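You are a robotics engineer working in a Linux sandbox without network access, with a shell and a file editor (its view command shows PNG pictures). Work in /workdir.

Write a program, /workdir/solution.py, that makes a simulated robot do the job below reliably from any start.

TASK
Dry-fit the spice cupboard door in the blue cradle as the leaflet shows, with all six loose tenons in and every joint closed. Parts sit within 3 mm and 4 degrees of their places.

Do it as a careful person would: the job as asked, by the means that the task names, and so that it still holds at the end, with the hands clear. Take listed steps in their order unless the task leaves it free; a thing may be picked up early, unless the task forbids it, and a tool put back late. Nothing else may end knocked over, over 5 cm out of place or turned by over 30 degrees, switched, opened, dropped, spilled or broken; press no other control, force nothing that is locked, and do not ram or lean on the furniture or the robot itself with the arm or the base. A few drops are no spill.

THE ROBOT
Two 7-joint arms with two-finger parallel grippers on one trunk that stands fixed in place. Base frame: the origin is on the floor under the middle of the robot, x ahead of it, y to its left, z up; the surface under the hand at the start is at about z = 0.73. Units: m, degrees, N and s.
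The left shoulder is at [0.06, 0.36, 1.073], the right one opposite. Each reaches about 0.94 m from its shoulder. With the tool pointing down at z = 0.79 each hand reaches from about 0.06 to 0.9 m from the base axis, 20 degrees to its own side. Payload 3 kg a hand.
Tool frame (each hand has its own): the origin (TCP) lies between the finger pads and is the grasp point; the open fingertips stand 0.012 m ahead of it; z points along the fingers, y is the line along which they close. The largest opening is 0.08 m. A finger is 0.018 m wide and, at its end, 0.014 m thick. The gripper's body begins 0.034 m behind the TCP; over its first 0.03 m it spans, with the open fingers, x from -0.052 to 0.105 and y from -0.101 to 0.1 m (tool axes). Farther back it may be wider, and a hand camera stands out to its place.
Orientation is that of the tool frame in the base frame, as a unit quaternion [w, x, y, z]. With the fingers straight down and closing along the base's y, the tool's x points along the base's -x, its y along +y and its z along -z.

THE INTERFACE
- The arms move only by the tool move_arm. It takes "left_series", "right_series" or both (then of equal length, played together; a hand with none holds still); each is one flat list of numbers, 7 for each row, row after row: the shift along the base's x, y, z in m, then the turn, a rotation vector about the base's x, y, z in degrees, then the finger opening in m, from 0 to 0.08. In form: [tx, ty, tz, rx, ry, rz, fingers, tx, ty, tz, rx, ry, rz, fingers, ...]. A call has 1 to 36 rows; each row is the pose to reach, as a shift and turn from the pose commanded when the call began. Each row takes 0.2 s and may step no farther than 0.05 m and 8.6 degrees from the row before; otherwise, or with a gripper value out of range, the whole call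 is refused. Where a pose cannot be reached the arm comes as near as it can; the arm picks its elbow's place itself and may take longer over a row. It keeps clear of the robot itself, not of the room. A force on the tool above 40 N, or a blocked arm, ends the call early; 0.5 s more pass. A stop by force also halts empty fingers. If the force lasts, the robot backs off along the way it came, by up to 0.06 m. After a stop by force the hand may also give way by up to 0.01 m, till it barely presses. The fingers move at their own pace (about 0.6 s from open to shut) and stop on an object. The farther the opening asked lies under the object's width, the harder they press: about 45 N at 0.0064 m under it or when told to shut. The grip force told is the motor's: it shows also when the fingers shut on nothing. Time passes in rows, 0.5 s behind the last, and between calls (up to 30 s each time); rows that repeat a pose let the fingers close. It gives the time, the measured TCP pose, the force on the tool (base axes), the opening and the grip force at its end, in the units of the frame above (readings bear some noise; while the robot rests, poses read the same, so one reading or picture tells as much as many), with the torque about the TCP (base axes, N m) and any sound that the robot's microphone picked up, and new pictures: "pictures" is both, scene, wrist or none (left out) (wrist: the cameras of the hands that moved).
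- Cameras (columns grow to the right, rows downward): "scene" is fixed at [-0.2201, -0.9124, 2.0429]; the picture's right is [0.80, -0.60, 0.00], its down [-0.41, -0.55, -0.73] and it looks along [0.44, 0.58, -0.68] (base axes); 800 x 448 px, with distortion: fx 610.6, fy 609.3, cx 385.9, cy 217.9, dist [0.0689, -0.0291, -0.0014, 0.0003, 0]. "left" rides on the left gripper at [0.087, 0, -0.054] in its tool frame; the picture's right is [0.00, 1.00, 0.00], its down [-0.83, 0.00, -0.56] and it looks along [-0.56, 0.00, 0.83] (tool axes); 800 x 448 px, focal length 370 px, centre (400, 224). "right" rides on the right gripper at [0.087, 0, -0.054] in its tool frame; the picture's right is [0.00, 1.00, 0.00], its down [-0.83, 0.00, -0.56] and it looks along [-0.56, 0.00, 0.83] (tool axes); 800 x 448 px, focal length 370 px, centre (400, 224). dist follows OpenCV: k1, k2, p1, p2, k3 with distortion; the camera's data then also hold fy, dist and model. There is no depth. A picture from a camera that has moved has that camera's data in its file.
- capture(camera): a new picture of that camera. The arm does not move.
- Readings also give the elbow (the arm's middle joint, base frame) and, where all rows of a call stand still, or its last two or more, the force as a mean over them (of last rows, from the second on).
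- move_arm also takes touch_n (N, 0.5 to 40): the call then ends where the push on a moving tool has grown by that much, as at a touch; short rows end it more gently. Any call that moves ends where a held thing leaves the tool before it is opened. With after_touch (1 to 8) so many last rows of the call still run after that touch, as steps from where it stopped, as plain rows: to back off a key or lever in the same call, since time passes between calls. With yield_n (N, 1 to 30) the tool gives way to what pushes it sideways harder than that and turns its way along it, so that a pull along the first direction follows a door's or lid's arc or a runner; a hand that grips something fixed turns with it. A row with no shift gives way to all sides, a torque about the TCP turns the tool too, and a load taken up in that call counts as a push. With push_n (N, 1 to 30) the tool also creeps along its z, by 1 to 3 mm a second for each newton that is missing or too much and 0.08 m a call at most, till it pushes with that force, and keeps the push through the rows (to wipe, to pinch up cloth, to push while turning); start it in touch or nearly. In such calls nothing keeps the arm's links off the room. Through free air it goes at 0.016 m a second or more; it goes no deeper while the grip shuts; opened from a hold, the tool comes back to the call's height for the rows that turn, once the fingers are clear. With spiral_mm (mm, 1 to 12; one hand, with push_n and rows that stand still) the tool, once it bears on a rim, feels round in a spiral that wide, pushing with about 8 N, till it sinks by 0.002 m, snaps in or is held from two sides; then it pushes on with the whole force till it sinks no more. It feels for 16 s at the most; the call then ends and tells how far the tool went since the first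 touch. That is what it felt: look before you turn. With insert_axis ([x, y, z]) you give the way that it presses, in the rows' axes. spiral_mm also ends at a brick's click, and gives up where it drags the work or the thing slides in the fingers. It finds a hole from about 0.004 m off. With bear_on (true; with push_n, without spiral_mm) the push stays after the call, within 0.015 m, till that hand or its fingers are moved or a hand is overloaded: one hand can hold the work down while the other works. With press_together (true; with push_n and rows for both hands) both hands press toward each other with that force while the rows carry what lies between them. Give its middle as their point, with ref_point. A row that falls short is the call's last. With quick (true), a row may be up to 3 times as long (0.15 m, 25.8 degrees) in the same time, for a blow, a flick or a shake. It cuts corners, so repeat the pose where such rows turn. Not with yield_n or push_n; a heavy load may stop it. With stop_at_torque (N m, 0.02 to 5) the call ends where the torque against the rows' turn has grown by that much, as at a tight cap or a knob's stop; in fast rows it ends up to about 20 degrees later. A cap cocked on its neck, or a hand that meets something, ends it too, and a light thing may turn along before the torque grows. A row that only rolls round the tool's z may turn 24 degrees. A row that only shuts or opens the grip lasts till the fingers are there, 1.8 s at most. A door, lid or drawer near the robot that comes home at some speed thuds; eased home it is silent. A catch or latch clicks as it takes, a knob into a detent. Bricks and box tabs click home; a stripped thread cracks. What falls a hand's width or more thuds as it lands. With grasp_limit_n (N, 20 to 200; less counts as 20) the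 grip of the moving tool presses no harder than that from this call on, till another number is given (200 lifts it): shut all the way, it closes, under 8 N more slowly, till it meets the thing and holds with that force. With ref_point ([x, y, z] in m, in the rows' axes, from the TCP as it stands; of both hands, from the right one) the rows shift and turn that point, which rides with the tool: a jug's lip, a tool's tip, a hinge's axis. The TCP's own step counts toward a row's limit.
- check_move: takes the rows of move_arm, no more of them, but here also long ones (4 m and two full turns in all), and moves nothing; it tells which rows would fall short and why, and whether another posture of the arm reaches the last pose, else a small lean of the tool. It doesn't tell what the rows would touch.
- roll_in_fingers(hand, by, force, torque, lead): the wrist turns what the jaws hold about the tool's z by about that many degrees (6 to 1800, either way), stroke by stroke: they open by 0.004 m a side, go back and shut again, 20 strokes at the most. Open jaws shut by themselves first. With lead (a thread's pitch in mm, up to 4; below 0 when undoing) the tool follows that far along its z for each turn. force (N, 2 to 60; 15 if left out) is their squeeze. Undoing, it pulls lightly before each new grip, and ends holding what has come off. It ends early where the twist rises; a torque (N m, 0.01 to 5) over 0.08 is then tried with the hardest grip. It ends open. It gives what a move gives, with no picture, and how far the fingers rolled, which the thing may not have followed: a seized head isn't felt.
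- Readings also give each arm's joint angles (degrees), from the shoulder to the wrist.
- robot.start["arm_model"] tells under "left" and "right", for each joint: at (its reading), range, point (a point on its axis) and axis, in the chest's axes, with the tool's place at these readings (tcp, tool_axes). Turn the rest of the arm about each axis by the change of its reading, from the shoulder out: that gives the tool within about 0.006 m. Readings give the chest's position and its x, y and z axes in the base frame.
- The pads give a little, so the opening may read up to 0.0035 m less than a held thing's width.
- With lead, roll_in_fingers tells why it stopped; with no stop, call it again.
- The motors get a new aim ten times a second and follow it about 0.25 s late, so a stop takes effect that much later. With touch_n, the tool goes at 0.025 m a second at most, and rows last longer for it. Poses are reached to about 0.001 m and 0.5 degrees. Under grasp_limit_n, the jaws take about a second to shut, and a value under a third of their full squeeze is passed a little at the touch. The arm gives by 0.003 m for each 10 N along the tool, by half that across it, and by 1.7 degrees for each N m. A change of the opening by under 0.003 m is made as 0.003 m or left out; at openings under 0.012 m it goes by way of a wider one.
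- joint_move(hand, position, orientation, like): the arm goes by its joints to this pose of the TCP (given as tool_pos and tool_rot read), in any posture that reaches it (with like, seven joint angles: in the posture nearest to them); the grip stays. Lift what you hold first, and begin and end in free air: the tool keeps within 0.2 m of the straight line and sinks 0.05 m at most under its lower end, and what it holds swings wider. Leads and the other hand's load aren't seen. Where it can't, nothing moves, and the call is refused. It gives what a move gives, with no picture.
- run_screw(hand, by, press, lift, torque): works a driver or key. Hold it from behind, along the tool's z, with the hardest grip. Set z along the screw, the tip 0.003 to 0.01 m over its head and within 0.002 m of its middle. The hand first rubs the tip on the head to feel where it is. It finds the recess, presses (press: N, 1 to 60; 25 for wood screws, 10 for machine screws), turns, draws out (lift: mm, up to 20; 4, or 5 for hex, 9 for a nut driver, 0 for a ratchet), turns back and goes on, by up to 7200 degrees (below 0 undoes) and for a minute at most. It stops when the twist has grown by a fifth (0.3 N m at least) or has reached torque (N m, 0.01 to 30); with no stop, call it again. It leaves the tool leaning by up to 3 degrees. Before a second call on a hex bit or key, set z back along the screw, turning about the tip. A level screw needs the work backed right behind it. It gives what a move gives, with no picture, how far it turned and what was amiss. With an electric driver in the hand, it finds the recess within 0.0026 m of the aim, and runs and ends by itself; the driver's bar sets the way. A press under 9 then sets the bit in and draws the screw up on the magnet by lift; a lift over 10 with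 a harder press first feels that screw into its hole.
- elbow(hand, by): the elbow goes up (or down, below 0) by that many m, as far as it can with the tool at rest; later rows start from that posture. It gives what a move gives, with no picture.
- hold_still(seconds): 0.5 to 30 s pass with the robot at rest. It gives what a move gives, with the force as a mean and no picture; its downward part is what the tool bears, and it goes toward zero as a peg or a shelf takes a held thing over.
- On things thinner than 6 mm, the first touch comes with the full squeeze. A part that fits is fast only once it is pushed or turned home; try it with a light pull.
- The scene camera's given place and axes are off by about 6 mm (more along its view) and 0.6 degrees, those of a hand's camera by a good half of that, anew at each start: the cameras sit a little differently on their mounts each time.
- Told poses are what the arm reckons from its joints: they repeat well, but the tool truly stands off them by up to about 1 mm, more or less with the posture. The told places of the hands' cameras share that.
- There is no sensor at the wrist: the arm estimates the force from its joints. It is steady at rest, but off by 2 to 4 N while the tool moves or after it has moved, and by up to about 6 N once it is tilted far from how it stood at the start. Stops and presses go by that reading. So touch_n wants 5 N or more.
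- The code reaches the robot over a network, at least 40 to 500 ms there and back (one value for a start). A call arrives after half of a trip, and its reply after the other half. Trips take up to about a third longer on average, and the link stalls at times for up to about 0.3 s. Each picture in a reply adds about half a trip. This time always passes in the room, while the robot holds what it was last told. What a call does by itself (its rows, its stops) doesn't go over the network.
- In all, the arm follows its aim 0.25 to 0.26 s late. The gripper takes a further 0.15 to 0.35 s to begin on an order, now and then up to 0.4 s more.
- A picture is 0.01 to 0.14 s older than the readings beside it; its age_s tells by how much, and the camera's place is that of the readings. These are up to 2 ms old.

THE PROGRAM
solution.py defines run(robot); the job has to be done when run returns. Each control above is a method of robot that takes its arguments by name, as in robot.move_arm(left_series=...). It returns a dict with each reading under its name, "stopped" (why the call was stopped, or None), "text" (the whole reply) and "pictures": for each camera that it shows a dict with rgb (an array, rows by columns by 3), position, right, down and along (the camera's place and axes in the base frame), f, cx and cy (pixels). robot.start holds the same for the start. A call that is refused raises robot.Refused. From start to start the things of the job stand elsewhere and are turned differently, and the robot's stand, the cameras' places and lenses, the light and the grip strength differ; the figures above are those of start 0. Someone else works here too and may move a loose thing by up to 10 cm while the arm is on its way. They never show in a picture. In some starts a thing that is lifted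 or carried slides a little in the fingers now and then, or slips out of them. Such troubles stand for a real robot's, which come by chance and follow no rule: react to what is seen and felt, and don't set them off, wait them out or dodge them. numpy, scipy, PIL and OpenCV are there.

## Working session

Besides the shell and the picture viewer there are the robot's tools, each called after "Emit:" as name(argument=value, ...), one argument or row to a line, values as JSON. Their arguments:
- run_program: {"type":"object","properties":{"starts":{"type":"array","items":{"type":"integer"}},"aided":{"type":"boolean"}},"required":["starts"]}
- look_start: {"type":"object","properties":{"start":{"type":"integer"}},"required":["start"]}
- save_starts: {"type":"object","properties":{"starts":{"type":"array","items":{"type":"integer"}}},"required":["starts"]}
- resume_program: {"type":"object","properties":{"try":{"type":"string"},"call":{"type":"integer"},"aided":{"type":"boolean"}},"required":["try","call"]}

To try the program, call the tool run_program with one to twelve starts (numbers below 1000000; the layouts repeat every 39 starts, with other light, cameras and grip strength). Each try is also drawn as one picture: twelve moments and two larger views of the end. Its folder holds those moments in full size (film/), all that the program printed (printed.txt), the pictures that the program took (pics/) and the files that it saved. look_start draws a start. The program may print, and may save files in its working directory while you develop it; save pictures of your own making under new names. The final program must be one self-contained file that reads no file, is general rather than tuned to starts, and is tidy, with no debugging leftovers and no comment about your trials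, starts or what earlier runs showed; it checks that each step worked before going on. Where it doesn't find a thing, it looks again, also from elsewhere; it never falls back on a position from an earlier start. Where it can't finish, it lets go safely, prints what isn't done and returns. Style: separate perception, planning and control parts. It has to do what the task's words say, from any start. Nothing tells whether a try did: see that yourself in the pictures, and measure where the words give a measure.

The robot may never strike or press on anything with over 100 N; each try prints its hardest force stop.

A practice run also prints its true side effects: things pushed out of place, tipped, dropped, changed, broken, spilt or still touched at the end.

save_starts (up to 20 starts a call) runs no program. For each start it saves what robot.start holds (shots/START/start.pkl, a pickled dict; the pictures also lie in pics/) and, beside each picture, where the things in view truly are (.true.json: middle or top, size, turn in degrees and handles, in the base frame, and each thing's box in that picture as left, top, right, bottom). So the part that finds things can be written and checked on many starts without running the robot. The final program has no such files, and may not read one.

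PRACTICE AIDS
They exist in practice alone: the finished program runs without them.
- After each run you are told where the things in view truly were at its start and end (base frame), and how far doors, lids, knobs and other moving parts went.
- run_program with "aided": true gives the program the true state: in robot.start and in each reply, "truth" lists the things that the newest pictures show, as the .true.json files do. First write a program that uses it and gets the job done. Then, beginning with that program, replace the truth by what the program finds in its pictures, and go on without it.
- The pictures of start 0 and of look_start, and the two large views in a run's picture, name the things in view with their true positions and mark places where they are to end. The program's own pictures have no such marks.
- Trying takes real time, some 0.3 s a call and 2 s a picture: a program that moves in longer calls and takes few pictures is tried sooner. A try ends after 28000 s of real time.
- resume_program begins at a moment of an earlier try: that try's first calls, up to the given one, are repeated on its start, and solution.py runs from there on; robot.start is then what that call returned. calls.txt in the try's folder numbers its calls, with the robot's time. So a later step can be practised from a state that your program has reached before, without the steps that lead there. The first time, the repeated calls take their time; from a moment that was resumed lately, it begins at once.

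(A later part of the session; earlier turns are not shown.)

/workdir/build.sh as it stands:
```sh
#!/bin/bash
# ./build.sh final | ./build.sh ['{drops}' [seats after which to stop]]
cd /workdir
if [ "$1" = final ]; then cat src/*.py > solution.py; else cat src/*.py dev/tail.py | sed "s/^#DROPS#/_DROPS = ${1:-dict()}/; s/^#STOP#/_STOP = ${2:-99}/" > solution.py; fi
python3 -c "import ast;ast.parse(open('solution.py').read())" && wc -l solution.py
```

```bash
cd /workdir && cut -c1-170 runs/026_start226/log.txt | head -150
```

```text
  1 === top stile at [-121.3   -0.1   27.1] -> top stile [  0.    0.  204.5] by left tool [-90.  -0.  -0.] grasp [0.  0.  8.5] open 42/20/20 cost 0.0  clock 924.1 real 98
  3 look l tcp[-120.7   -0.    80.5] arm[-0.3  0.7  0.5] kit 278/0.78
        top stile 216/0.99 at[-120.7   -0.1   27.2] moved[ 0.  -0.6  0.  -0.  -0.  -0. ] err[ 0.3 -0.1  1.2] yaw-0 tilt0
  5 look l tcp[-121.3    0.7   35.9] arm[ 0.5 -0.1  0.6] kit 170/0.55
        top stile 218/1.00 at[-121.    -0.1   26.9] moved[ 0.   0.4 -0.3  0.   0.  -0. ] err[-0.  -0.1  0.9] yaw-0 tilt0
  7    grip 0 gap 20.0 force 26.5
 10 look l tcp[  0.3  -0.2 258.7] arm[ 0.5  0.9 -1.5] kit 407/0.97
        HELD top stile 219/1.00 at[  0.4  -0.1 249.3] moved[ 0.  -0.1 -0.4  0.  -0.2  0. ] err[ 0.4 -1.1  2.3] yaw-0 tilt0
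 12 look r tcp[-240.3 -168.3  402.6] arm[ 0.2 -0.2  0.7] kit 791/0.87
        SLID HELD top stile 160/0.98 at[ -0.3   0.5 247.6] moved[ 0.6  0.6 -2.1 -0.5 -0.   0.1] err[-0.3 -0.5  0.6] yaw-0 tilt0
 14 look l tcp[  0.2  -1.9 239.5] arm[ 0.2  1.  -1. ] kit 410/0.95
        HELD top stile 219/1.00 at[  0.2  -1.8 230.1] moved[ 0.  -0.1 -0.4  0.  -0.2  0.1] err[ 1.2 -0.8  2.1] yaw-0 tilt179
 15 look r tcp[-240.4 -168.5  402.7] arm[ 0.3 -0.2  0.7] kit 791/0.86
        SLID HELD top stile 149/0.95 at[ -0.4  -1.  228.5] moved[ 0.7  0.4 -2.  -0.6 -0.1  0.2] err[ 0.6 -0.   0.5] yaw-0 tilt179
 16    push 8.0 -> 17.1 off [ 0.6 -0.4] F[-0.5, -0.4, 13.7] at [-0.1 -1.9]
 17    push 26.0 -> 25.9 off [ 0.1 -0.5] F[0.2, 0.0, -3.7] at [-0.1 -1.9]
 18 look l tcp[ -0.2  -1.9 241.6] arm[ 0.5  0.8 -1.2] kit 410/0.96
        HELD top stile 219/1.00 at[  0.   -1.1 232. ] moved[-0.  -0.8  1.5  0.1 -0.2 -0.1] err[ 1.  -0.1  2. ] yaw-0 tilt179
 19 look r tcp[-240.3 -168.3  402.6] arm[ 0.3 -0.1  0.8] kit 790/0.87
        HELD top stile 158/0.97 at[ -0.5  -1.2 230.5] moved[-0.2 -0.3 -0.1 -0.2 -0.  -0. ] err[ 0.5 -0.2  0.5] yaw-0 tilt179
 20    push 8.0 -> 17.1 off [ 1.  -0.9] F[-1.3, -1.8, 13.1] at [-1.  -1.7]
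 21    push 26.0 -> 26.0 off [-0.3 -0.2] F[-0.4, -0.9, -3.6] at [-1.  -1.7]
 22 look l tcp[ -1.3  -1.7 241.6] arm[ 0.5  0.8 -1.2] kit 410/0.95
        SLID HELD top stile 219/1.00 at[ -0.9  -1.1 232.1] moved[-0.  -0.6  1.6  0.1 -0.  -0.1] err[ 1.1 -0.1  2.1] yaw-0 tilt179
 23 look r tcp[-240.3 -168.3  402.5] arm[ 0.3 -0.1  0.8] kit 791/0.86
        HELD top stile 161/0.98 at[ -1.3  -1.  230.5] moved[ 0.1 -0.2 -0.   0.   0.1 -0. ] err[ 0.7 -0.   0.5] yaw-0 tilt179
 24    push 8.0 -> 17.0 off [ 0.7 -0.2] F[0.0, -0.6, 13.3] at [-0.1 -2.4]
 25    push 26.0 -> 25.8 off [-0.2 -0.5] F[-0.1, -1.1, -4.1] at [-0.1 -2.4]
 26 look l tcp[ -0.2  -3.1 241.5] arm[ 0.3  1.  -1.3] kit 410/0.94
        SLID HELD top stile 219/1.00 at[  0.2  -2.4 232. ] moved[-0.  -0.4  1.6  0.1 -0.1 -0.1] err[ 1.2 -0.4  2. ] yaw-0 tilt179
 27 look r tcp[-240.3 -168.4  402.5] arm[ 0.3 -0.2  0.8] kit 790/0.85
        HELD top stile 159/0.98 at[ -0.2  -2.  230.2] moved[ 0.4 -0.  -0.2  0.  -0.   0.1] err[ 0.8 -0.   0.2] yaw-0 tilt179
 28    push 8.0 -> 16.9 off [ 0.9 -0.5] F[0.0, -1.2, 14.2] at [-0.8 -1.1]
 29    push 26.0 -> 25.9 off [ 0.6 -0.3] F[-0.6, -2.3, -3.5] at [-0.8 -1.1]
 30 look l tcp[ -0.5  -1.4 241.5] arm[ 0.4  0.8 -1.1] kit 411/0.94
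        SLID HELD top stile 219/1.00 at[ -0.1  -0.3 232.1] moved[-0.  -0.4  1.8  0.  -0.2 -0.2] err[0.9 0.7 2.1] yaw-0 tilt179
 31 look r tcp[-240.4 -168.4  402.5] arm[ 0.3 -0.2  0.7] kit 790/0.87
        HELD top stile 161/0.99 at[ -1.   -0.7 230.5] moved[-0.4  0.5  0.2 -0.1 -0.  -0.1] err[-0.   0.3  0.5] yaw-0 tilt179
 32    push 8.0 -> 16.9 off [ 1.2 -0.4] F[0.2, 0.1, 13.4] at [-1.  -2.7]
 33    push 26.0 -> 25.8 off [-0.1 -0.8] F[-0.5, -0.8, -4.4] at [-1.  -2.7]
 34 look l tcp[ -0.8  -3.  241.7] arm[ 0.3  0.9 -1.2] kit 410/0.96
        SLID HELD top stile 219/1.00 at[ -0.5  -2.3 232.2] moved[ 0.  -0.9  1.6  0.1  0.  -0.1] err[ 1.5 -0.3  2.2] yaw-0 tilt179
 35 look r tcp[-240.3 -168.4  402.5] arm[ 0.3 -0.2  0.8] kit 790/0.86
        HELD top stile 160/0.99 at[ -1.1  -2.  230.6] moved[ 0.2 -0.3 -0.1  0.   0.2  0. ] err[ 0.9 -0.   0.6] yaw-0 tilt179
 36    push 8.0 -> 17.0 off [ 0.7 -0.6] F[-0.6, -1.4, 12.8] at [ 0.8 -1.9]
 37    push 26.0 -> 26.0 off [-0.4 -0.5] F[-1.1, -0.5, -5.6] at [ 0.8 -1.9]
 38 look l tcp[  0.4  -2.2 241.6] arm[ 0.4  0.8 -1.3] kit 409/0.94
        SLID HELD top stile 219/1.00 at[  0.7  -1.2 232.1] moved[-0.  -0.6  1.7  0.1 -0.1 -0.1] err[ 0.7 -0.2  2.1] yaw-0 tilt179
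 39 look r tcp[-240.4 -168.4  402.5] arm[ 0.3 -0.2  0.8] kit 790/0.86
        HELD top stile 160/0.96 at[  0.1  -1.4 230.6] moved[-0.1 -0.1  0.1  0.2 -0.1  0. ] err[ 0.1 -0.4  0.6] yaw-0 tilt179
 40    push 8.0 -> 16.9 off [ 1.2 -0.6] F[0.5, -1.7, 13.8] at [-2. -1.]
 41    push 26.0 -> 26.0 off [-0.  -0.7] F[-0.3, -0.5, -3.4] at [-2. -1.]
 42 look l tcp[ -2.   -2.1 241.6] arm[ 0.4  0.9 -1.3] kit 409/0.95
        SLID HELD top stile 219/1.00 at[ -1.8  -1.2 232.1] moved[-0.  -0.4  1.6  0.1 -0.3 -0.2] err[ 1.2 -0.2  2.1] yaw-0 tilt179
 43 look r tcp[-240.4 -168.4  402.5] arm[ 0.4 -0.2  0.7] kit 791/0.86
        HELD top stile 149/0.97 at[ -2.3  -0.9 230.5] moved[ 0.2  0.1 -0.1 -0.3 -0.1 -0. ] err[0.7 0.1 0.5] yaw-0 tilt179
 44    push 8.0 -> 16.8 off [ 0.8 -0.6] F[0.4, -1.9, 13.9] at [-0.3 -3.6]
 45    push 26.0 -> 25.7 off [-0.3 -0.4] F[0.5, 0.2, -4.6] at [-0.3 -3.6]
 46 look l tcp[ -0.6  -4.  241.6] arm[ 0.4  0.7 -1.2] kit 413/0.96
        SLID HELD top stile 219/1.00 at[ -0.3  -3.  232.1] moved[ 0.  -0.7  1.7  0.1 -0.  -0.1] err[0.7 0.  2.1] yaw-0 tilt179
 47 look r tcp[-240.4 -168.4  402.5] arm[ 0.4 -0.2  0.8] kit 790/0.86
        HELD top stile 160/0.97 at[ -1.   -3.1 230.5] moved[-0.1 -0.  -0.   0.3  0.1  0.1] err[ 0.  -0.1  0.5] yaw-0 tilt179
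 48    push 8.0 -> 9.8 off [ 0.2 -0.7] F[-2.0, -0.5, 3.7] at [ 0.1 -0.5]
 49    push -3.0 -> 9.3 off [ 0.2 -1.7] F[-0.2, -2.2, 22.5] at [ 0.1 -0.5]
 50    push 8.8 -> 9.4 off [ 0.  -1.4] F[0.8, -0.9, 1.8] at [ 0.1 -0.5]
 50 NOTE hanging end
 51 look l tcp[  0.1  -1.4 225.1] arm[ 0.3  0.9 -1.2] kit 409/0.95
        SLID HELD top stile 220/1.00 at[  0.4  -0.3 215.4] moved[ 0.  -0.6  1.5  0.1 -3.3 -0.2] err[ 1.4 -0.3  1.4] yaw-0 tilt177
 52    push -7.0 -> -3.8 off [-0.8  0.3] F[1.1, -0.5, 4.6] at [-1.5 -4.4]
 53    push -7.0 -> -3.9 off [-0.9  1. ] F[0.3, -0.1, 4.0] at [-1.6 -5.3]
 54    push -7.0 -> -4.6 off [-1.   0.4] F[1.4, -1.1, 3.6] at [-0.8 -3.6]
 54 NOTE dropped True
 55    push -3.0 -> 0.5 off [-0.4 -0.7] F[-0.1, -2.5, 4.5] at [ 0.1 -0.5]
 56    push 0.0 -> 0.5 off [-0.2 -0.7] F[0.0, -1.9, 0.9] at [ 0.1 -0.5]
 57    grip 32 gap 32.1 force 0.0
 59    grip 0 gap 0.0 force 21.1
 60    push -3.0 -> 1.5 off [-0.4 -0.3] F[0.5, -0.7, 8.5] at [-0.8 -0.5]
 61    push -8.5 -> 1.4 off [-0.8 -0.3] F[0.2, -0.8, 17.2] at [-0.6 -0.4]
 62    push -11.3 -> 1.4 off [-1.5 -0.3] F[0.2, -3.2, 22.5] at [-0.3 -0.3]
 63    push -12.5 -> 1.3 off [-2.  -0.2] F[0.1, -3.2, 24.2] at [ 0.3 -0.3]
 64    push 0.8 -> 1.5 off [-0.1 -0.1] F[0.3, -0.1, 1.4] at [-0.8 -0.5]
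 65 PRESSED top stile proud 1.3
 67 look l tcp[ -0.9  -0.6 270.2] arm[ 0.   0.4 -1.1] kit 635/0.85
        top stile 194/1.00 at[ -0.2  -1.  205.8] moved[ 0.  -0.7  1.3  0.1 -0.1 -0.1] err[-0.2 -1.   0.8] yaw-0 tilt0
 70 look l tcp[ -0.4 139.7 283.9] arm[ 0.5 -1.   0.6] kit 565/0.76
        end rail 57/0.63 at[  0.4 140.1 120.1] moved[-1.7  0.3  0.  -0.1 -0.2 -0.5] err[-0.6 -0.9  0.1] yaw-1 tilt0
 72    grip 0 gap 0.0 force 20.8
 73    push -3.0 -> -0.3 off [ 0.4 -1. ] F[-1.0, -0.9, 5.8] at [ -0.2 141. ]
 74    push -10.1 -> -0.3 off [-0.8 -1.5] F[-0.1, -1.5, 18.0] at [ -0.5 141.6]
 75    push -13.5 -> -0.3 off [-1.1 -1.3] F[-1.1, -3.3, 23.9] at [  0.1 142.1]
 76    push -15.2 -> -0.4 off [-1.8 -1.4] F[-0.3, -3.9, 28.1] at [  0.5 142.2]
 77    push -0.9 -> -0.4 off [ 0.  -0.6] F[-1.2, -0.7, 2.2] at [ -0.2 141. ]
 78 PRESSED top stile proud -0.4
 81 look r tcp[  -1.9 -141.2  283.6] arm[0.5 0.1 0.5] kit 755/0.88
        end rail 51/0.67 at[  -1.  -141.9  120. ] moved[ 0.5  0.1 -0.  -0.1 -0.  -0.2] err[-1.   0.1  1. ] yaw-1 tilt0
 83    grip 0 gap 0.0 force 21.5
 84    push -3.0 -> -0.7 off [-0.8 -0.3] F[0.8, 0.5, 3.5] at [  -0.9 -141. ]
 85    push -10.7 -> -0.7 off [-1.  -0.5] F[-0.1, -0.2, 15.8] at [  -0.4 -140.8]
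 86    push -14.6 -> -0.8 off [-1.5 -0.7] F[0.4, 0.0, 21.3] at [  -0.1 -140.7]
 87    push -16.9 -> -0.8 off [-1.6 -0.9] F[-0.5, -1.5, 24.8] at [   0.4 -140.4]
 88    push -18.1 -> -0.8 off [-2.1 -1. ] F[-0.5, -0.6, 26.4] at [   0.6 -140.3]
 89    push -1.3 -> -0.4 off [-0.2 -0.1] F[0.5, 0.0, 1.8] at [  -0.9 -141. ]
 90 PRESSED top stile proud -0.8
 93 look l tcp[ -1.8  -0.6 283.1] arm[ 0.4 -0.1  0.7] kit 637/0.83
        twin rail 38/0.97 at[ -0.1  -1.2 120.8] moved[-0.2 -0.1 -0.   0.  -0.1  0. ] err[-0.1 -0.2  0.8] yaw-1 tilt0
        bottom stile 208/0.88 at[-0.2 -0.2 34.7] moved[ 0.1 -0.1  0.   0.  -0.  -0. ] err[-0.2 -0.2  0.7] yaw-0 tilt0
 95    grip 0 gap 0.0 force 20.7
 96    push -3.0 -> -0.6 off [-0.5  0.4] F[-0.5, -1.9, 4.9] at [-0.9  0. ]
 97    push -10.7 -> -0.7 off [-1.2  0.6] F[-0.6, -1.9, 19.3] at [-0.6 -0.2]
 98    push -14.0 -> -0.7 off [-1.6  0.9] F[-1.2, -2.1, 24.9] at [-0.1 -0.4]
 99    push -15.6 -> -0.7 off [-1.7  1.1] F[-1.4, -0.7, 26.8] at [ 0.4 -0.7]
100    push -16.6 -> -0.7 off [-2.3  1.3] F[-1.0, -1.3, 28.9] at [ 0.6 -0.9]
101    push -1.2 -> -0.6 off [-0.5  0.1] F[-0.4, -1.3, 1.6] at [-0.9  0. ]
102 PRESSED top stile proud -0.7
107 end real 1322 clock 1111.0
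```

```bash
cd /workdir && ./build.sh
```

```text
2720 solution.py
```

Emit:
run_program(
  starts=[233,238,251,257,263,265,239,268,235,241,240,252],
  aided=true,
)

```text
start 233: the program ran to its end; ended at 863 s after 447 calls; force stops 0; side effects: none; picture: runs/027_start233/film.png
truly, at the start (base frame, m): grooved stile middle [0.545, 0.11, 0.765], turned -90.0 degrees; grooved stile middle [0.615, 0.11, 0.765], turned -90.0 degrees; end rail middle [0.788, 0.405, 0.801], turned -39.0 degrees; twin groove rail middle [0.559, 0.472, 0.801], turned 118.0 degrees; end rail middle [0.68, 0.462, 0.801], turned -90.0 degrees; painted door panel middle [0.722, -0.18, 0.812], turned -90.0 degrees; painted door panel middle [0.782, -0.18, 0.812], turned -90.0 degrees; loose tenon middle [0.555, -0.135, 0.763], turned -90.0 degrees; loose tenon middle [0.555, -0.182, 0.763], turned -90.0 degrees; loose tenon middle [0.555, -0.229, 0.763], turned -90.0 degrees; loose tenon middle [0.61, -0.135, 0.763], turned -90.0 degrees; loose tenon middle [0.61, -0.182, 0.763], turned -90.0 degrees; loose tenon middle [0.61, -0.229, 0.763], turned -90.0 degrees; door cradle middle [0.735, 0.11, 0.757], turned -90.0 degrees; door kit board middle [0.675, 0.11, 0.75], turned -90.0 degrees; electric cross screwdriver middle [0.929, -0.117, 0.889], turned -90.0 degrees
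truly, at the end (base frame, m): grooved stile middle [0.735, 0.11, 0.773], turned -90.0 degrees; grooved stile middle [0.735, 0.11, 0.943], turned -90.0 degrees; end rail middle [0.735, 0.251, 0.858], turned -90.0 degrees; twin groove rail middle [0.736, 0.11, 0.858], turned 90.0 degrees; end rail middle [0.736, -0.031, 0.858], turned 89.0 degrees; painted door panel middle [0.735, 0.18, 0.857], turned -90.0 degrees; painted door panel middle [0.736, 0.04, 0.857], turned -90.0 degrees
truly, parts that move: way bar (green end pushed in: it drives in; red: o slides from -5 (shut) to 5 (open) mm: 5 at the start, 5 to 5 on the way, 5 at the end; electric cross screwdriver shaft turns from 0 (shut) to 360 (open) degrees: 0 at the start, 0 to 0 on the way, 0 at the end
Trying anew: the left arm was stopped: stopped in row 4 (left hand): the held thing left the tool; the commanded pose is now the measured one.
The door is dry-fitted in the cradle.

start 238: the program ran to its end; ended at 769 s after 434 calls; force stops 0; side effects: none; picture: runs/027_start238/film.png
truly, at the start (base frame, m): grooved stile middle [0.545, 0.11, 0.765], turned -90.0 degrees; grooved stile middle [0.615, 0.11, 0.765], turned -90.0 degrees; end rail middle [0.753, 0.461, 0.801], turned -34.0 degrees; twin groove rail middle [0.546, 0.335, 0.801], turned 103.0 degrees; end rail middle [0.792, 0.358, 0.801], turned -56.0 degrees; painted door panel middle [0.722, -0.18, 0.812], turned -90.0 degrees; painted door panel middle [0.782, -0.18, 0.812], turned -90.0 degrees; loose tenon middle [0.555, -0.135, 0.763], turned -90.0 degrees; loose tenon middle [0.555, -0.182, 0.763], turned -90.0 degrees; loose tenon middle [0.555, -0.229, 0.763], turned -90.0 degrees; loose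 tenon middle [0.61, -0.135, 0.763], turned -90.0 degrees; loose tenon middle [0.61, -0.182, 0.763], turned -90.0 degrees; loose tenon middle [0.61, -0.229, 0.763], turned -90.0 degrees; door kit board middle [0.675, 0.11, 0.75], turned -90.0 degrees; door cradle middle [0.735, 0.11, 0.757], turned -90.0 degrees
truly, at the end (base frame, m): grooved stile middle [0.735, 0.109, 0.773], turned -90.0 degrees; grooved stile middle [0.735, 0.11, 0.943], turned -90.0 degrees; end rail middle [0.735, -0.031, 0.858], turned 90.0 degrees; twin groove rail middle [0.735, 0.11, 0.858], turned 90.0 degrees; end rail middle [0.735, 0.251, 0.858], turned -89.0 degrees; painted door panel middle [0.735, 0.181, 0.857], turned -90.0 degrees; painted door panel middle [0.735, 0.039, 0.857], turned -90.0 degrees
truly, parts that move: way bar (green end pushed in: it drives in; red: o slides from -5 (shut) to 5 (open) mm: 5 at the start, 5 to 5 on the way, 5 at the end
The door is dry-fitted in the cradle.

start 251: the program ran to its end; ended at 697 s after 397 calls; force stops 0; side effects: none; picture: runs/027_start251/film.png
truly, at the start (base frame, m): grooved stile middle [0.545, 0.16, 0.765], turned -90.0 degrees; grooved stile middle [0.615, 0.16, 0.765], turned -90.0 degrees; end rail middle [0.731, 0.504, 0.801], turned -61.0 degrees; twin groove rail middle [0.649, 0.522, 0.801], turned -9.0 degrees; end rail middle [0.53, 0.427, 0.801], turned 70.0 degrees; painted door panel middle [0.722, -0.13, 0.812], turned -90.0 degrees; painted door panel middle [0.782, -0.13, 0.812], turned -90.0 degrees; loose tenon middle [0.555, -0.085, 0.763], turned -90.0 degrees; loose tenon middle [0.555, -0.132, 0.763], turned -90.0 degrees; loose tenon middle [0.555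, -0.179, 0.763], turned -90.0 degrees; loose tenon middle [0.61, -0.085, 0.763], turned -90.0 degrees; loose tenon middle [0.61, -0.132, 0.763], turned -90.0 degrees; loose tenon middle [0.61, -0.179, 0.763], turned -90.0 degrees; electric cross screwdriver middle [0.929, -0.067, 0.889], turned -90.0 degrees; cross screwdriver middle [0.93, -0.151, 0.831], turned -90.0 degrees; way bar (green end pushed in: it drives in; red: o middle [0.924, -0.067, 0.838], slid to 0.005 (shut -0.005, open 0.005)
truly, at the end (base frame, m): grooved stile middle [0.735, 0.16, 0.773], turned -90.0 degrees; grooved stile middle [0.735, 0.16, 0.943], turned -90.0 degrees; end rail middle [0.736, 0.301, 0.858], turned -90.0 degrees; twin groove rail middle [0.735, 0.16, 0.858], turned -90.0 degrees; end rail middle [0.734, 0.019, 0.858], turned 90.0 degrees; painted door panel middle [0.735, 0.229, 0.857], turned -91.0 degrees; painted door panel middle [0.735, 0.09, 0.857], turned -90.0 degrees
truly, parts that move: way bar (green end pushed in: it drives in; red: o slides from -5 (shut) to 5 (open) mm: 5 at the start, 5 to 5 on the way, 5 at the end
The door is dry-fitted in the cradle.

start 257: the program ran to its end; ended at 784 s after 455 calls; force stops 0; side effects: none; picture: runs/027_start257/film.png
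truly, at the start (base frame, m): grooved stile middle [0.505, 0.182, 0.761], turned 89.0 degrees; grooved stile middle [0.615, 0.11, 0.765], turned -90.0 degrees; end rail middle [0.51, 0.381, 0.801], turned -14.0 degrees; twin groove rail middle [0.81, 0.378, 0.801], turned 116.0 degrees; end rail middle [0.701, 0.461, 0.801], turned -154.0 degrees; painted door panel middle [0.722, -0.18, 0.812], turned -90.0 degrees; painted door panel middle [0.782, -0.18, 0.812], turned -90.0 degrees; loose tenon middle [0.555, -0.135, 0.763], turned -90.0 degrees; loose tenon middle [0.555, -0.182, 0.763], turned -90.0 degrees; loose tenon middle [0.555, -0.229, 0.763], turned -90.0 degrees; loose tenon middle [0.61, -0.135, 0.763], turned -90.0 degrees; loose tenon middle [0.61, -0.182, 0.763], turned -90.0 degrees; loose tenon middle [0.61, -0.229, 0.763], turned -90.0 degrees; door kit board middle [0.675, 0.11, 0.75], turned -90.0 degrees; door cradle middle [0.735, 0.11, 0.757], turned -90.0 degrees; electric cross screwdriver middle [0.929, -0.117, 0.889], turned -90.0 degrees
truly, at the end (base frame, m): grooved stile middle [0.735, 0.111, 0.773], turned 90.0 degrees; grooved stile middle [0.735, 0.111, 0.943], turned -90.0 degrees; end rail middle [0.735, -0.03, 0.858], turned 90.0 degrees; twin groove rail middle [0.735, 0.111, 0.858], turned 90.0 degrees; end rail middle [0.735, 0.252, 0.858], turned -90.0 degrees; painted door panel middle [0.735, 0.181, 0.857], turned -90.0 degrees; painted door panel middle [0.735, 0.041, 0.857], turned -90.0 degrees
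truly, parts that move: way bar (green end pushed in: it drives in; red: o slides from -5 (shut) to 5 (open) mm: 5 at the start, 5 to 5 on the way, 5 at the end; electric cross screwdriver shaft turns from 0 (shut) to 360 (open) degrees: 0 at the start, 0 to 0 on the way, 0 at the end
Trying anew: the left arm was stopped: stopped in row 9 (left hand): the held thing left the tool; the commanded pose is now the measured one.
The door is dry-fitted in the cradle.

start 263: the program ran to its end; ended at 850 s after 477 calls; force stops 1, the hardest at 40 N; side effects: none; picture: runs/027_start263/film.png
truly, at the start (base frame, m): grooved stile middle [0.545, 0.11, 0.765], turned -90.0 degrees; grooved stile middle [0.615, 0.11, 0.765], turned -90.0 degrees; end rail middle [0.67, 0.447, 0.801], turned -98.0 degrees; twin groove rail middle [0.503, 0.357, 0.801], turned -109.0 degrees; end rail middle [0.843, 0.269, 0.801], turned -19.0 degrees; painted door panel middle [0.722, -0.18, 0.812], turned -90.0 degrees; painted door panel middle [0.782, -0.18, 0.812], turned -90.0 degrees; loose tenon middle [0.555, -0.135, 0.763], turned -90.0 degrees; loose tenon middle [0.555, -0.182, 0.763], turned -90.0 degrees; loose tenon middle [0.555, -0.229, 0.763], turned -90.0 degrees; loose tenon middle [0.61, -0.135, 0.763], turned -90.0 degrees; loose tenon middle [0.61, -0.182, 0.763], turned -90.0 degrees; loose tenon middle [0.61, -0.229, 0.763], turned -90.0 degrees; door kit board middle [0.675, 0.11, 0.75], turned -90.0 degrees; door cradle middle [0.735, 0.11, 0.757], turned -90.0 degrees; electric cross screwdriver middle [0.929, -0.117, 0.889], turned -90.0 degrees
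truly, at the end (base frame, m): grooved stile middle [0.735, 0.111, 0.773], turned -90.0 degrees; grooved stile middle [0.735, 0.111, 0.943], turned -90.0 degrees; end rail middle [0.735, -0.03, 0.858], turned 90.0 degrees; twin groove rail middle [0.735, 0.111, 0.858], turned -90.0 degrees; end rail middle [0.735, 0.252, 0.858], turned -90.0 degrees; painted door panel middle [0.735, 0.181, 0.857], turned -90.0 degrees; painted door panel middle [0.735, 0.04, 0.857], turned -90.0 degrees
truly, parts that move: way bar (green end pushed in: it drives in; red: o slides from -5 (shut) to 5 (open) mm: 5 at the start, 5 to 5 on the way, 5 at the end
Trying anew: the left arm was stopped: stopped in row 5 (left hand): the force on the tool passed its limit at 40 N (the readings are from after the stop); the commanded pose is now the measured one.
The door is dry-fitted in the cradle.

start 265: the program ran to its end; ended at 1031 s after 527 calls; force stops 0; side effects: none; picture: runs/027_start265/film.png
truly, at the start (base frame, m): grooved stile middle [0.545, 0.11, 0.765], turned -90.0 degrees; grooved stile middle [0.615, 0.11, 0.765], turned -90.0 degrees; end rail middle [0.775, 0.37, 0.801], turned -16.0 degrees; twin groove rail middle [0.848, 0.245, 0.801], turned -109.0 degrees; end rail middle [0.57, 0.466, 0.801], turned 124.0 degrees; painted door panel middle [0.722, -0.18, 0.812], turned -90.0 degrees; painted door panel middle [0.782, -0.18, 0.812], turned -90.0 degrees; loose tenon middle [0.555, -0.135, 0.763], turned -90.0 degrees; loose tenon middle [0.555, -0.182, 0.763], turned -90.0 degrees; loose tenon middle [0.555, -0.229, 0.763], turned -90.0 degrees; loose tenon middle [0.61, -0.135, 0.763], turned -90.0 degrees; loose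 tenon middle [0.61, -0.182, 0.763], turned -90.0 degrees; loose tenon middle [0.61, -0.229, 0.763], turned -90.0 degrees; door kit board middle [0.675, 0.11, 0.75], turned -90.0 degrees; door cradle middle [0.735, 0.11, 0.757], turned -90.0 degrees
truly, at the end (base frame, m): grooved stile middle [0.735, 0.109, 0.773], turned -90.0 degrees; grooved stile middle [0.734, 0.109, 0.943], turned -90.0 degrees; end rail middle [0.734, 0.25, 0.858], turned -90.0 degrees; twin groove rail middle [0.735, 0.109, 0.858], turned -90.0 degrees; end rail middle [0.735, -0.032, 0.858], turned 90.0 degrees; painted door panel middle [0.735, 0.18, 0.857], turned -90.0 degrees; painted door panel middle [0.735, 0.039, 0.857], turned -90.0 degrees
truly, parts that move: way bar (green end pushed in: it drives in; red: o slides from -5 (shut) to 5 (open) mm: 5 at the start, 5 to 5 on the way, 5 at the end; electric cross screwdriver shaft turns from 0 (shut) to 360 (open) degrees: 0 at the start, 0 to 0 on the way, 0 at the end
Trying anew: the left arm was stopped: stopped in row 10 (left hand): the held thing left the tool; the commanded pose is now the measured one.
Trying anew: the left hand doesn't get to its place.
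The door is dry-fitted in the cradle.

start 239: the program ran to its end; ended at 868 s after 442 calls; force stops 0; side effects: none; picture: runs/027_start239/film.png
truly, at the start (base frame, m): grooved stile middle [0.595, -0.04, 0.765], turned -90.0 degrees; grooved stile middle [0.665, -0.04, 0.765], turned -90.0 degrees; end rail middle [0.578, 0.259, 0.801], turned 148.0 degrees; twin groove rail middle [0.822, 0.214, 0.801], turned 140.0 degrees; end rail middle [0.702, 0.021, 0.801], turned -97.0 degrees; painted door panel middle [0.772, -0.33, 0.812], turned -90.0 degrees; painted door panel middle [0.835, -0.33, 0.812], turned -90.0 degrees; loose tenon middle [0.605, -0.285, 0.763], turned -90.0 degrees; loose tenon middle [0.605, -0.332, 0.763], turned -90.0 degrees; loose tenon middle [0.605, -0.379, 0.763], turned -90.0 degrees; loose tenon middle [0.66, -0.285, 0.763], turned -90.0 degrees; loose tenon middle [0.66, -0.332, 0.763], turned -90.0 degrees; loose tenon middle [0.66, -0.379, 0.763], turned -90.0 degrees; door kit board middle [0.725, -0.04, 0.75], turned -90.0 degrees; door cradle middle [0.785, -0.04, 0.757], turned -90.0 degrees
truly, at the end (base frame, m): grooved stile middle [0.785, -0.039, 0.773], turned -90.0 degrees; grooved stile middle [0.784, -0.039, 0.943], turned -90.0 degrees; end rail middle [0.785, -0.18, 0.858], turned 89.0 degrees; twin groove rail middle [0.785, -0.039, 0.858], turned -90.0 degrees; end rail middle [0.785, 0.102, 0.858], turned -90.0 degrees; painted door panel middle [0.784, 0.032, 0.857], turned -90.0 degrees; painted door panel middle [0.785, -0.109, 0.857], turned -90.0 degrees
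truly, parts that move: way bar (green end pushed in: it drives in; red: o slides from -5 (shut) to 5 (open) mm: 5 at the start, 5 to 5 on the way, 5 at the end
The door is dry-fitted in the cradle.

start 268: the program ran to its end; ended at 978 s after 483 calls; force stops 0; side effects: none; picture: runs/027_start268/film.png
truly, at the start (base frame, m): grooved stile middle [0.595, -0.04, 0.765], turned -90.0 degrees; grooved stile middle [0.665, -0.04, 0.765], turned -90.0 degrees; end rail middle [0.681, 0.159, 0.801], turned 0.0 degrees; twin groove rail middle [0.609, 0.325, 0.801], turned -49.0 degrees; end rail middle [0.709, 0.293, 0.801], turned 26.0 degrees; painted door panel middle [0.772, -0.33, 0.812], turned -90.0 degrees; painted door panel middle [0.832, -0.33, 0.812], turned -90.0 degrees; loose tenon middle [0.605, -0.285, 0.763], turned -90.0 degrees; loose tenon middle [0.605, -0.332, 0.763], turned -90.0 degrees; loose tenon middle [0.605, -0.379, 0.763], turned -90.0 degrees; loose tenon middle [0.66, -0.285, 0.763], turned -90.0 degrees; loose tenon middle [0.66, -0.332, 0.763], turned -90.0 degrees; loose tenon middle [0.66, -0.379, 0.763], turned -90.0 degrees; door cradle middle [0.785, -0.04, 0.757], turned -90.0 degrees; door kit board middle [0.725, -0.04, 0.75], turned -90.0 degrees; door leaflet middle [1.069, 0.071, 0.863], turned -90.0 degrees
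truly, at the end (base frame, m): grooved stile middle [0.785, -0.04, 0.773], turned -90.0 degrees; grooved stile middle [0.784, -0.04, 0.943], turned -90.0 degrees; end rail middle [0.785, -0.181, 0.858], turned 91.0 degrees; twin groove rail middle [0.785, -0.039, 0.858], turned 90.0 degrees; end rail middle [0.785, 0.101, 0.858], turned -90.0 degrees; painted door panel middle [0.785, 0.031, 0.857], turned -90.0 degrees; painted door panel middle [0.785, -0.109, 0.857], turned -90.0 degrees
truly, parts that move: way bar (green end pushed in: it drives in; red: o slides from -5 (shut) to 5 (open) mm: 5 at the start, 5 to 5 on the way, 5 at the end; electric cross screwdriver shaft turns from 0 (shut) to 360 (open) degrees: 0 at the start, 0 to 0 on the way, 0 at the end
Trying anew: the right hand doesn't get to its place.
The door is dry-fitted in the cradle.

start 235: the program ran to its end; ended at 743 s after 433 calls; force stops 0; side effects: none; picture: runs/027_start235/film.png
truly, at the start (base frame, m): grooved stile middle [0.545, 0.06, 0.765], turned -90.0 degrees; grooved stile middle [0.615, 0.06, 0.765], turned -90.0 degrees; end rail middle [0.805, 0.325, 0.801], turned 63.0 degrees; twin groove rail middle [0.813, 0.192, 0.801], turned -82.0 degrees; end rail middle [0.501, 0.093, 0.801], turned -59.0 degrees; painted door panel middle [0.722, -0.23, 0.812], turned -90.0 degrees; painted door panel middle [0.782, -0.23, 0.812], turned -90.0 degrees; loose tenon middle [0.555, -0.185, 0.763], turned -90.0 degrees; loose tenon middle [0.555, -0.232, 0.763], turned -90.0 degrees; loose tenon middle [0.555, -0.279, 0.763], turned -90.0 degrees; loose tenon middle [0.61, -0.185, 0.763], turned -90.0 degrees; loose tenon middle [0.61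, -0.232, 0.763], turned -90.0 degrees; loose tenon middle [0.61, -0.279, 0.763], turned -90.0 degrees; door kit board middle [0.675, 0.06, 0.75], turned -90.0 degrees; door cradle middle [0.735, 0.06, 0.757], turned -90.0 degrees; electric cross screwdriver middle [0.929, -0.167, 0.889], turned -90.0 degrees
truly, at the end (base frame, m): grooved stile middle [0.735, 0.06, 0.773], turned -90.0 degrees; grooved stile middle [0.735, 0.06, 0.943], turned -90.0 degrees; end rail middle [0.735, 0.201, 0.858], turned -90.0 degrees; twin groove rail middle [0.735, 0.059, 0.858], turned -90.0 degrees; end rail middle [0.735, -0.082, 0.858], turned 90.0 degrees; painted door panel middle [0.735, 0.131, 0.857], turned -90.0 degrees; painted door panel middle [0.735, -0.011, 0.857], turned -90.0 degrees
truly, parts that move: way bar (green end pushed in: it drives in; red: o slides from -5 (shut) to 5 (open) mm: 5 at the start, 5 to 5 on the way, 5 at the end; electric cross screwdriver shaft turns from 0 (shut) to 360 (open) degrees: 0 at the start, 0 to 0 on the way, 0 at the end
The door is dry-fitted in the cradle.

start 241: the program ran to its end; ended at 782 s after 427 calls; force stops 0; side effects: none; picture: runs/027_start241/film.png
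truly, at the start (base frame, m): grooved stile middle [0.545, 0.06, 0.765], turned -90.0 degrees; grooved stile middle [0.615, 0.06, 0.765], turned -90.0 degrees; end rail middle [0.508, 0.386, 0.801], turned -30.0 degrees; twin groove rail middle [0.658, 0.168, 0.801], turned -90.0 degrees; end rail middle [0.77, 0.287, 0.801], turned -115.0 degrees; painted door panel middle [0.722, -0.23, 0.812], turned -90.0 degrees; painted door panel middle [0.782, -0.23, 0.812], turned -90.0 degrees; loose tenon middle [0.555, -0.185, 0.763], turned -90.0 degrees; loose tenon middle [0.555, -0.232, 0.763], turned -90.0 degrees; loose tenon middle [0.555, -0.279, 0.763], turned -90.0 degrees; loose tenon middle [0.61, -0.185, 0.763], turned -90.0 degrees; loose tenon middle [0.61, -0.232, 0.763], turned -90.0 degrees; loose tenon middle [0.61, -0.279, 0.763], turned -90.0 degrees; door kit board middle [0.675, 0.06, 0.75], turned -90.0 degrees; door cradle middle [0.735, 0.06, 0.757], turned -90.0 degrees
truly, at the end (base frame, m): grooved stile middle [0.735, 0.059, 0.773], turned -90.0 degrees; grooved stile middle [0.735, 0.06, 0.943], turned -90.0 degrees; end rail middle [0.735, -0.082, 0.858], turned 90.0 degrees; twin groove rail middle [0.735, 0.06, 0.858], turned -90.0 degrees; end rail middle [0.735, 0.201, 0.858], turned -90.0 degrees; painted door panel middle [0.735, 0.129, 0.857], turned -90.0 degrees; painted door panel middle [0.735, -0.011, 0.857], turned -90.0 degrees
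truly, parts that move: way bar (green end pushed in: it drives in; red: o slides from -5 (shut) to 5 (open) mm: 5 at the start, 5 to 5 on the way, 5 at the end
The door is dry-fitted in the cradle.

start 240: the program ran to its end; ended at 854 s after 432 calls; force stops 0; side effects: none; picture: runs/027_start240/film.png
truly, at the start (base frame, m): grooved stile middle [0.437, -0.112, 0.761], turned 92.0 degrees; grooved stile middle [0.565, 0.06, 0.765], turned -90.0 degrees; end rail middle [0.463, 0.101, 0.801], turned -14.0 degrees; twin groove rail middle [0.5, 0.243, 0.801], turned -144.0 degrees; end rail middle [0.44, 0.252, 0.801], turned -77.0 degrees; painted door panel middle [0.672, -0.23, 0.812], turned -90.0 degrees; painted door panel middle [0.732, -0.23, 0.812], turned -90.0 degrees; loose tenon middle [0.505, -0.185, 0.763], turned -90.0 degrees; loose tenon middle [0.505, -0.232, 0.763], turned -90.0 degrees; loose tenon middle [0.505, -0.279, 0.763], turned -90.0 degrees; loose tenon middle [0.56, -0.185, 0.763], turned -90.0 degrees; loose tenon middle [0.56, -0.232, 0.763], turned -90.0 degrees; loose tenon middle [0.56, -0.279, 0.763], turned -90.0 degrees; door cradle middle [0.685, 0.06, 0.757], turned -90.0 degrees; door kit board middle [0.625, 0.06, 0.75], turned -90.0 degrees; cross screwdriver middle [0.88, -0.251, 0.831], turned -90.0 degrees
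truly, at the end (base frame, m): grooved stile middle [0.685, 0.061, 0.773], turned 90.0 degrees; grooved stile middle [0.685, 0.061, 0.943], turned -90.0 degrees; end rail middle [0.685, 0.202, 0.858], turned -90.0 degrees; twin groove rail middle [0.685, 0.061, 0.858], turned 90.0 degrees; end rail middle [0.686, -0.08, 0.858], turned 90.0 degrees; painted door panel middle [0.685, 0.131, 0.857], turned -90.0 degrees; painted door panel middle [0.685, -0.009, 0.857], turned -90.0 degrees
truly, parts that move: way bar (green end pushed in: it drives in; red: o slides from -5 (shut) to 5 (open) mm: 5 at the start, 5 to 5 on the way, 5 at the end; electric cross screwdriver shaft turns from 0 (shut) to 360 (open) degrees: 0 at the start, 0 to 0 on the way, 0 at the end
Trying anew: the left arm was stopped: stopped in row 5 (left hand): the held thing left the tool; the commanded pose is now the measured one.
The door is dry-fitted in the cradle.

start 252: the program ran to its end; ended at 884 s after 463 calls; force stops 0; side effects: none; picture: runs/027_start252/film.png
truly, at the start (base frame, m): grooved stile middle [0.545, 0.01, 0.765], turned -90.0 degrees; grooved stile middle [0.615, 0.01, 0.765], turned -90.0 degrees; end rail middle [0.825, 0.177, 0.801], turned 179.0 degrees; twin groove rail middle [0.852, 0.118, 0.801], turned -169.0 degrees; end rail middle [0.691, 0.359, 0.801], turned 17.0 degrees; painted door panel middle [0.722, -0.28, 0.812], turned -90.0 degrees; painted door panel middle [0.782, -0.28, 0.812], turned -90.0 degrees; loose tenon middle [0.555, -0.235, 0.763], turned -90.0 degrees; loose tenon middle [0.555, -0.282, 0.763], turned -90.0 degrees; loose tenon middle [0.555, -0.329, 0.763], turned -90.0 degrees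; loose tenon middle [0.61, -0.235, 0.763], turned -90.0 degrees; loose tenon middle [0.61, -0.282, 0.763], turned -90.0 degrees; loose tenon middle [0.61, -0.329, 0.763], turned -90.0 degrees; door kit board middle [0.675, 0.01, 0.75], turned -90.0 degrees; door cradle middle [0.735, 0.01, 0.757], turned -90.0 degrees
truly, at the end (base frame, m): grooved stile middle [0.735, 0.01, 0.773], turned -90.0 degrees; grooved stile middle [0.735, 0.01, 0.943], turned -90.0 degrees; end rail middle [0.735, -0.131, 0.858], turned 90.0 degrees; twin groove rail middle [0.736, 0.01, 0.858], turned 90.0 degrees; end rail middle [0.736, 0.151, 0.858], turned -90.0 degrees; painted door panel middle [0.736, 0.08, 0.857], turned -90.0 degrees; painted door panel middle [0.735, -0.06, 0.857], turned -90.0 degrees
truly, parts that move: way bar (green end pushed in: it drives in; red: o slides from -5 (shut) to 5 (open) mm: 5 at the start, 5 to 5 on the way, 5 at the end
Trying anew: the left arm was stopped: stopped in row 5 (left hand): the held thing left the tool; the commanded pose is now the measured one.
The door is dry-fitted in the cradle.
```

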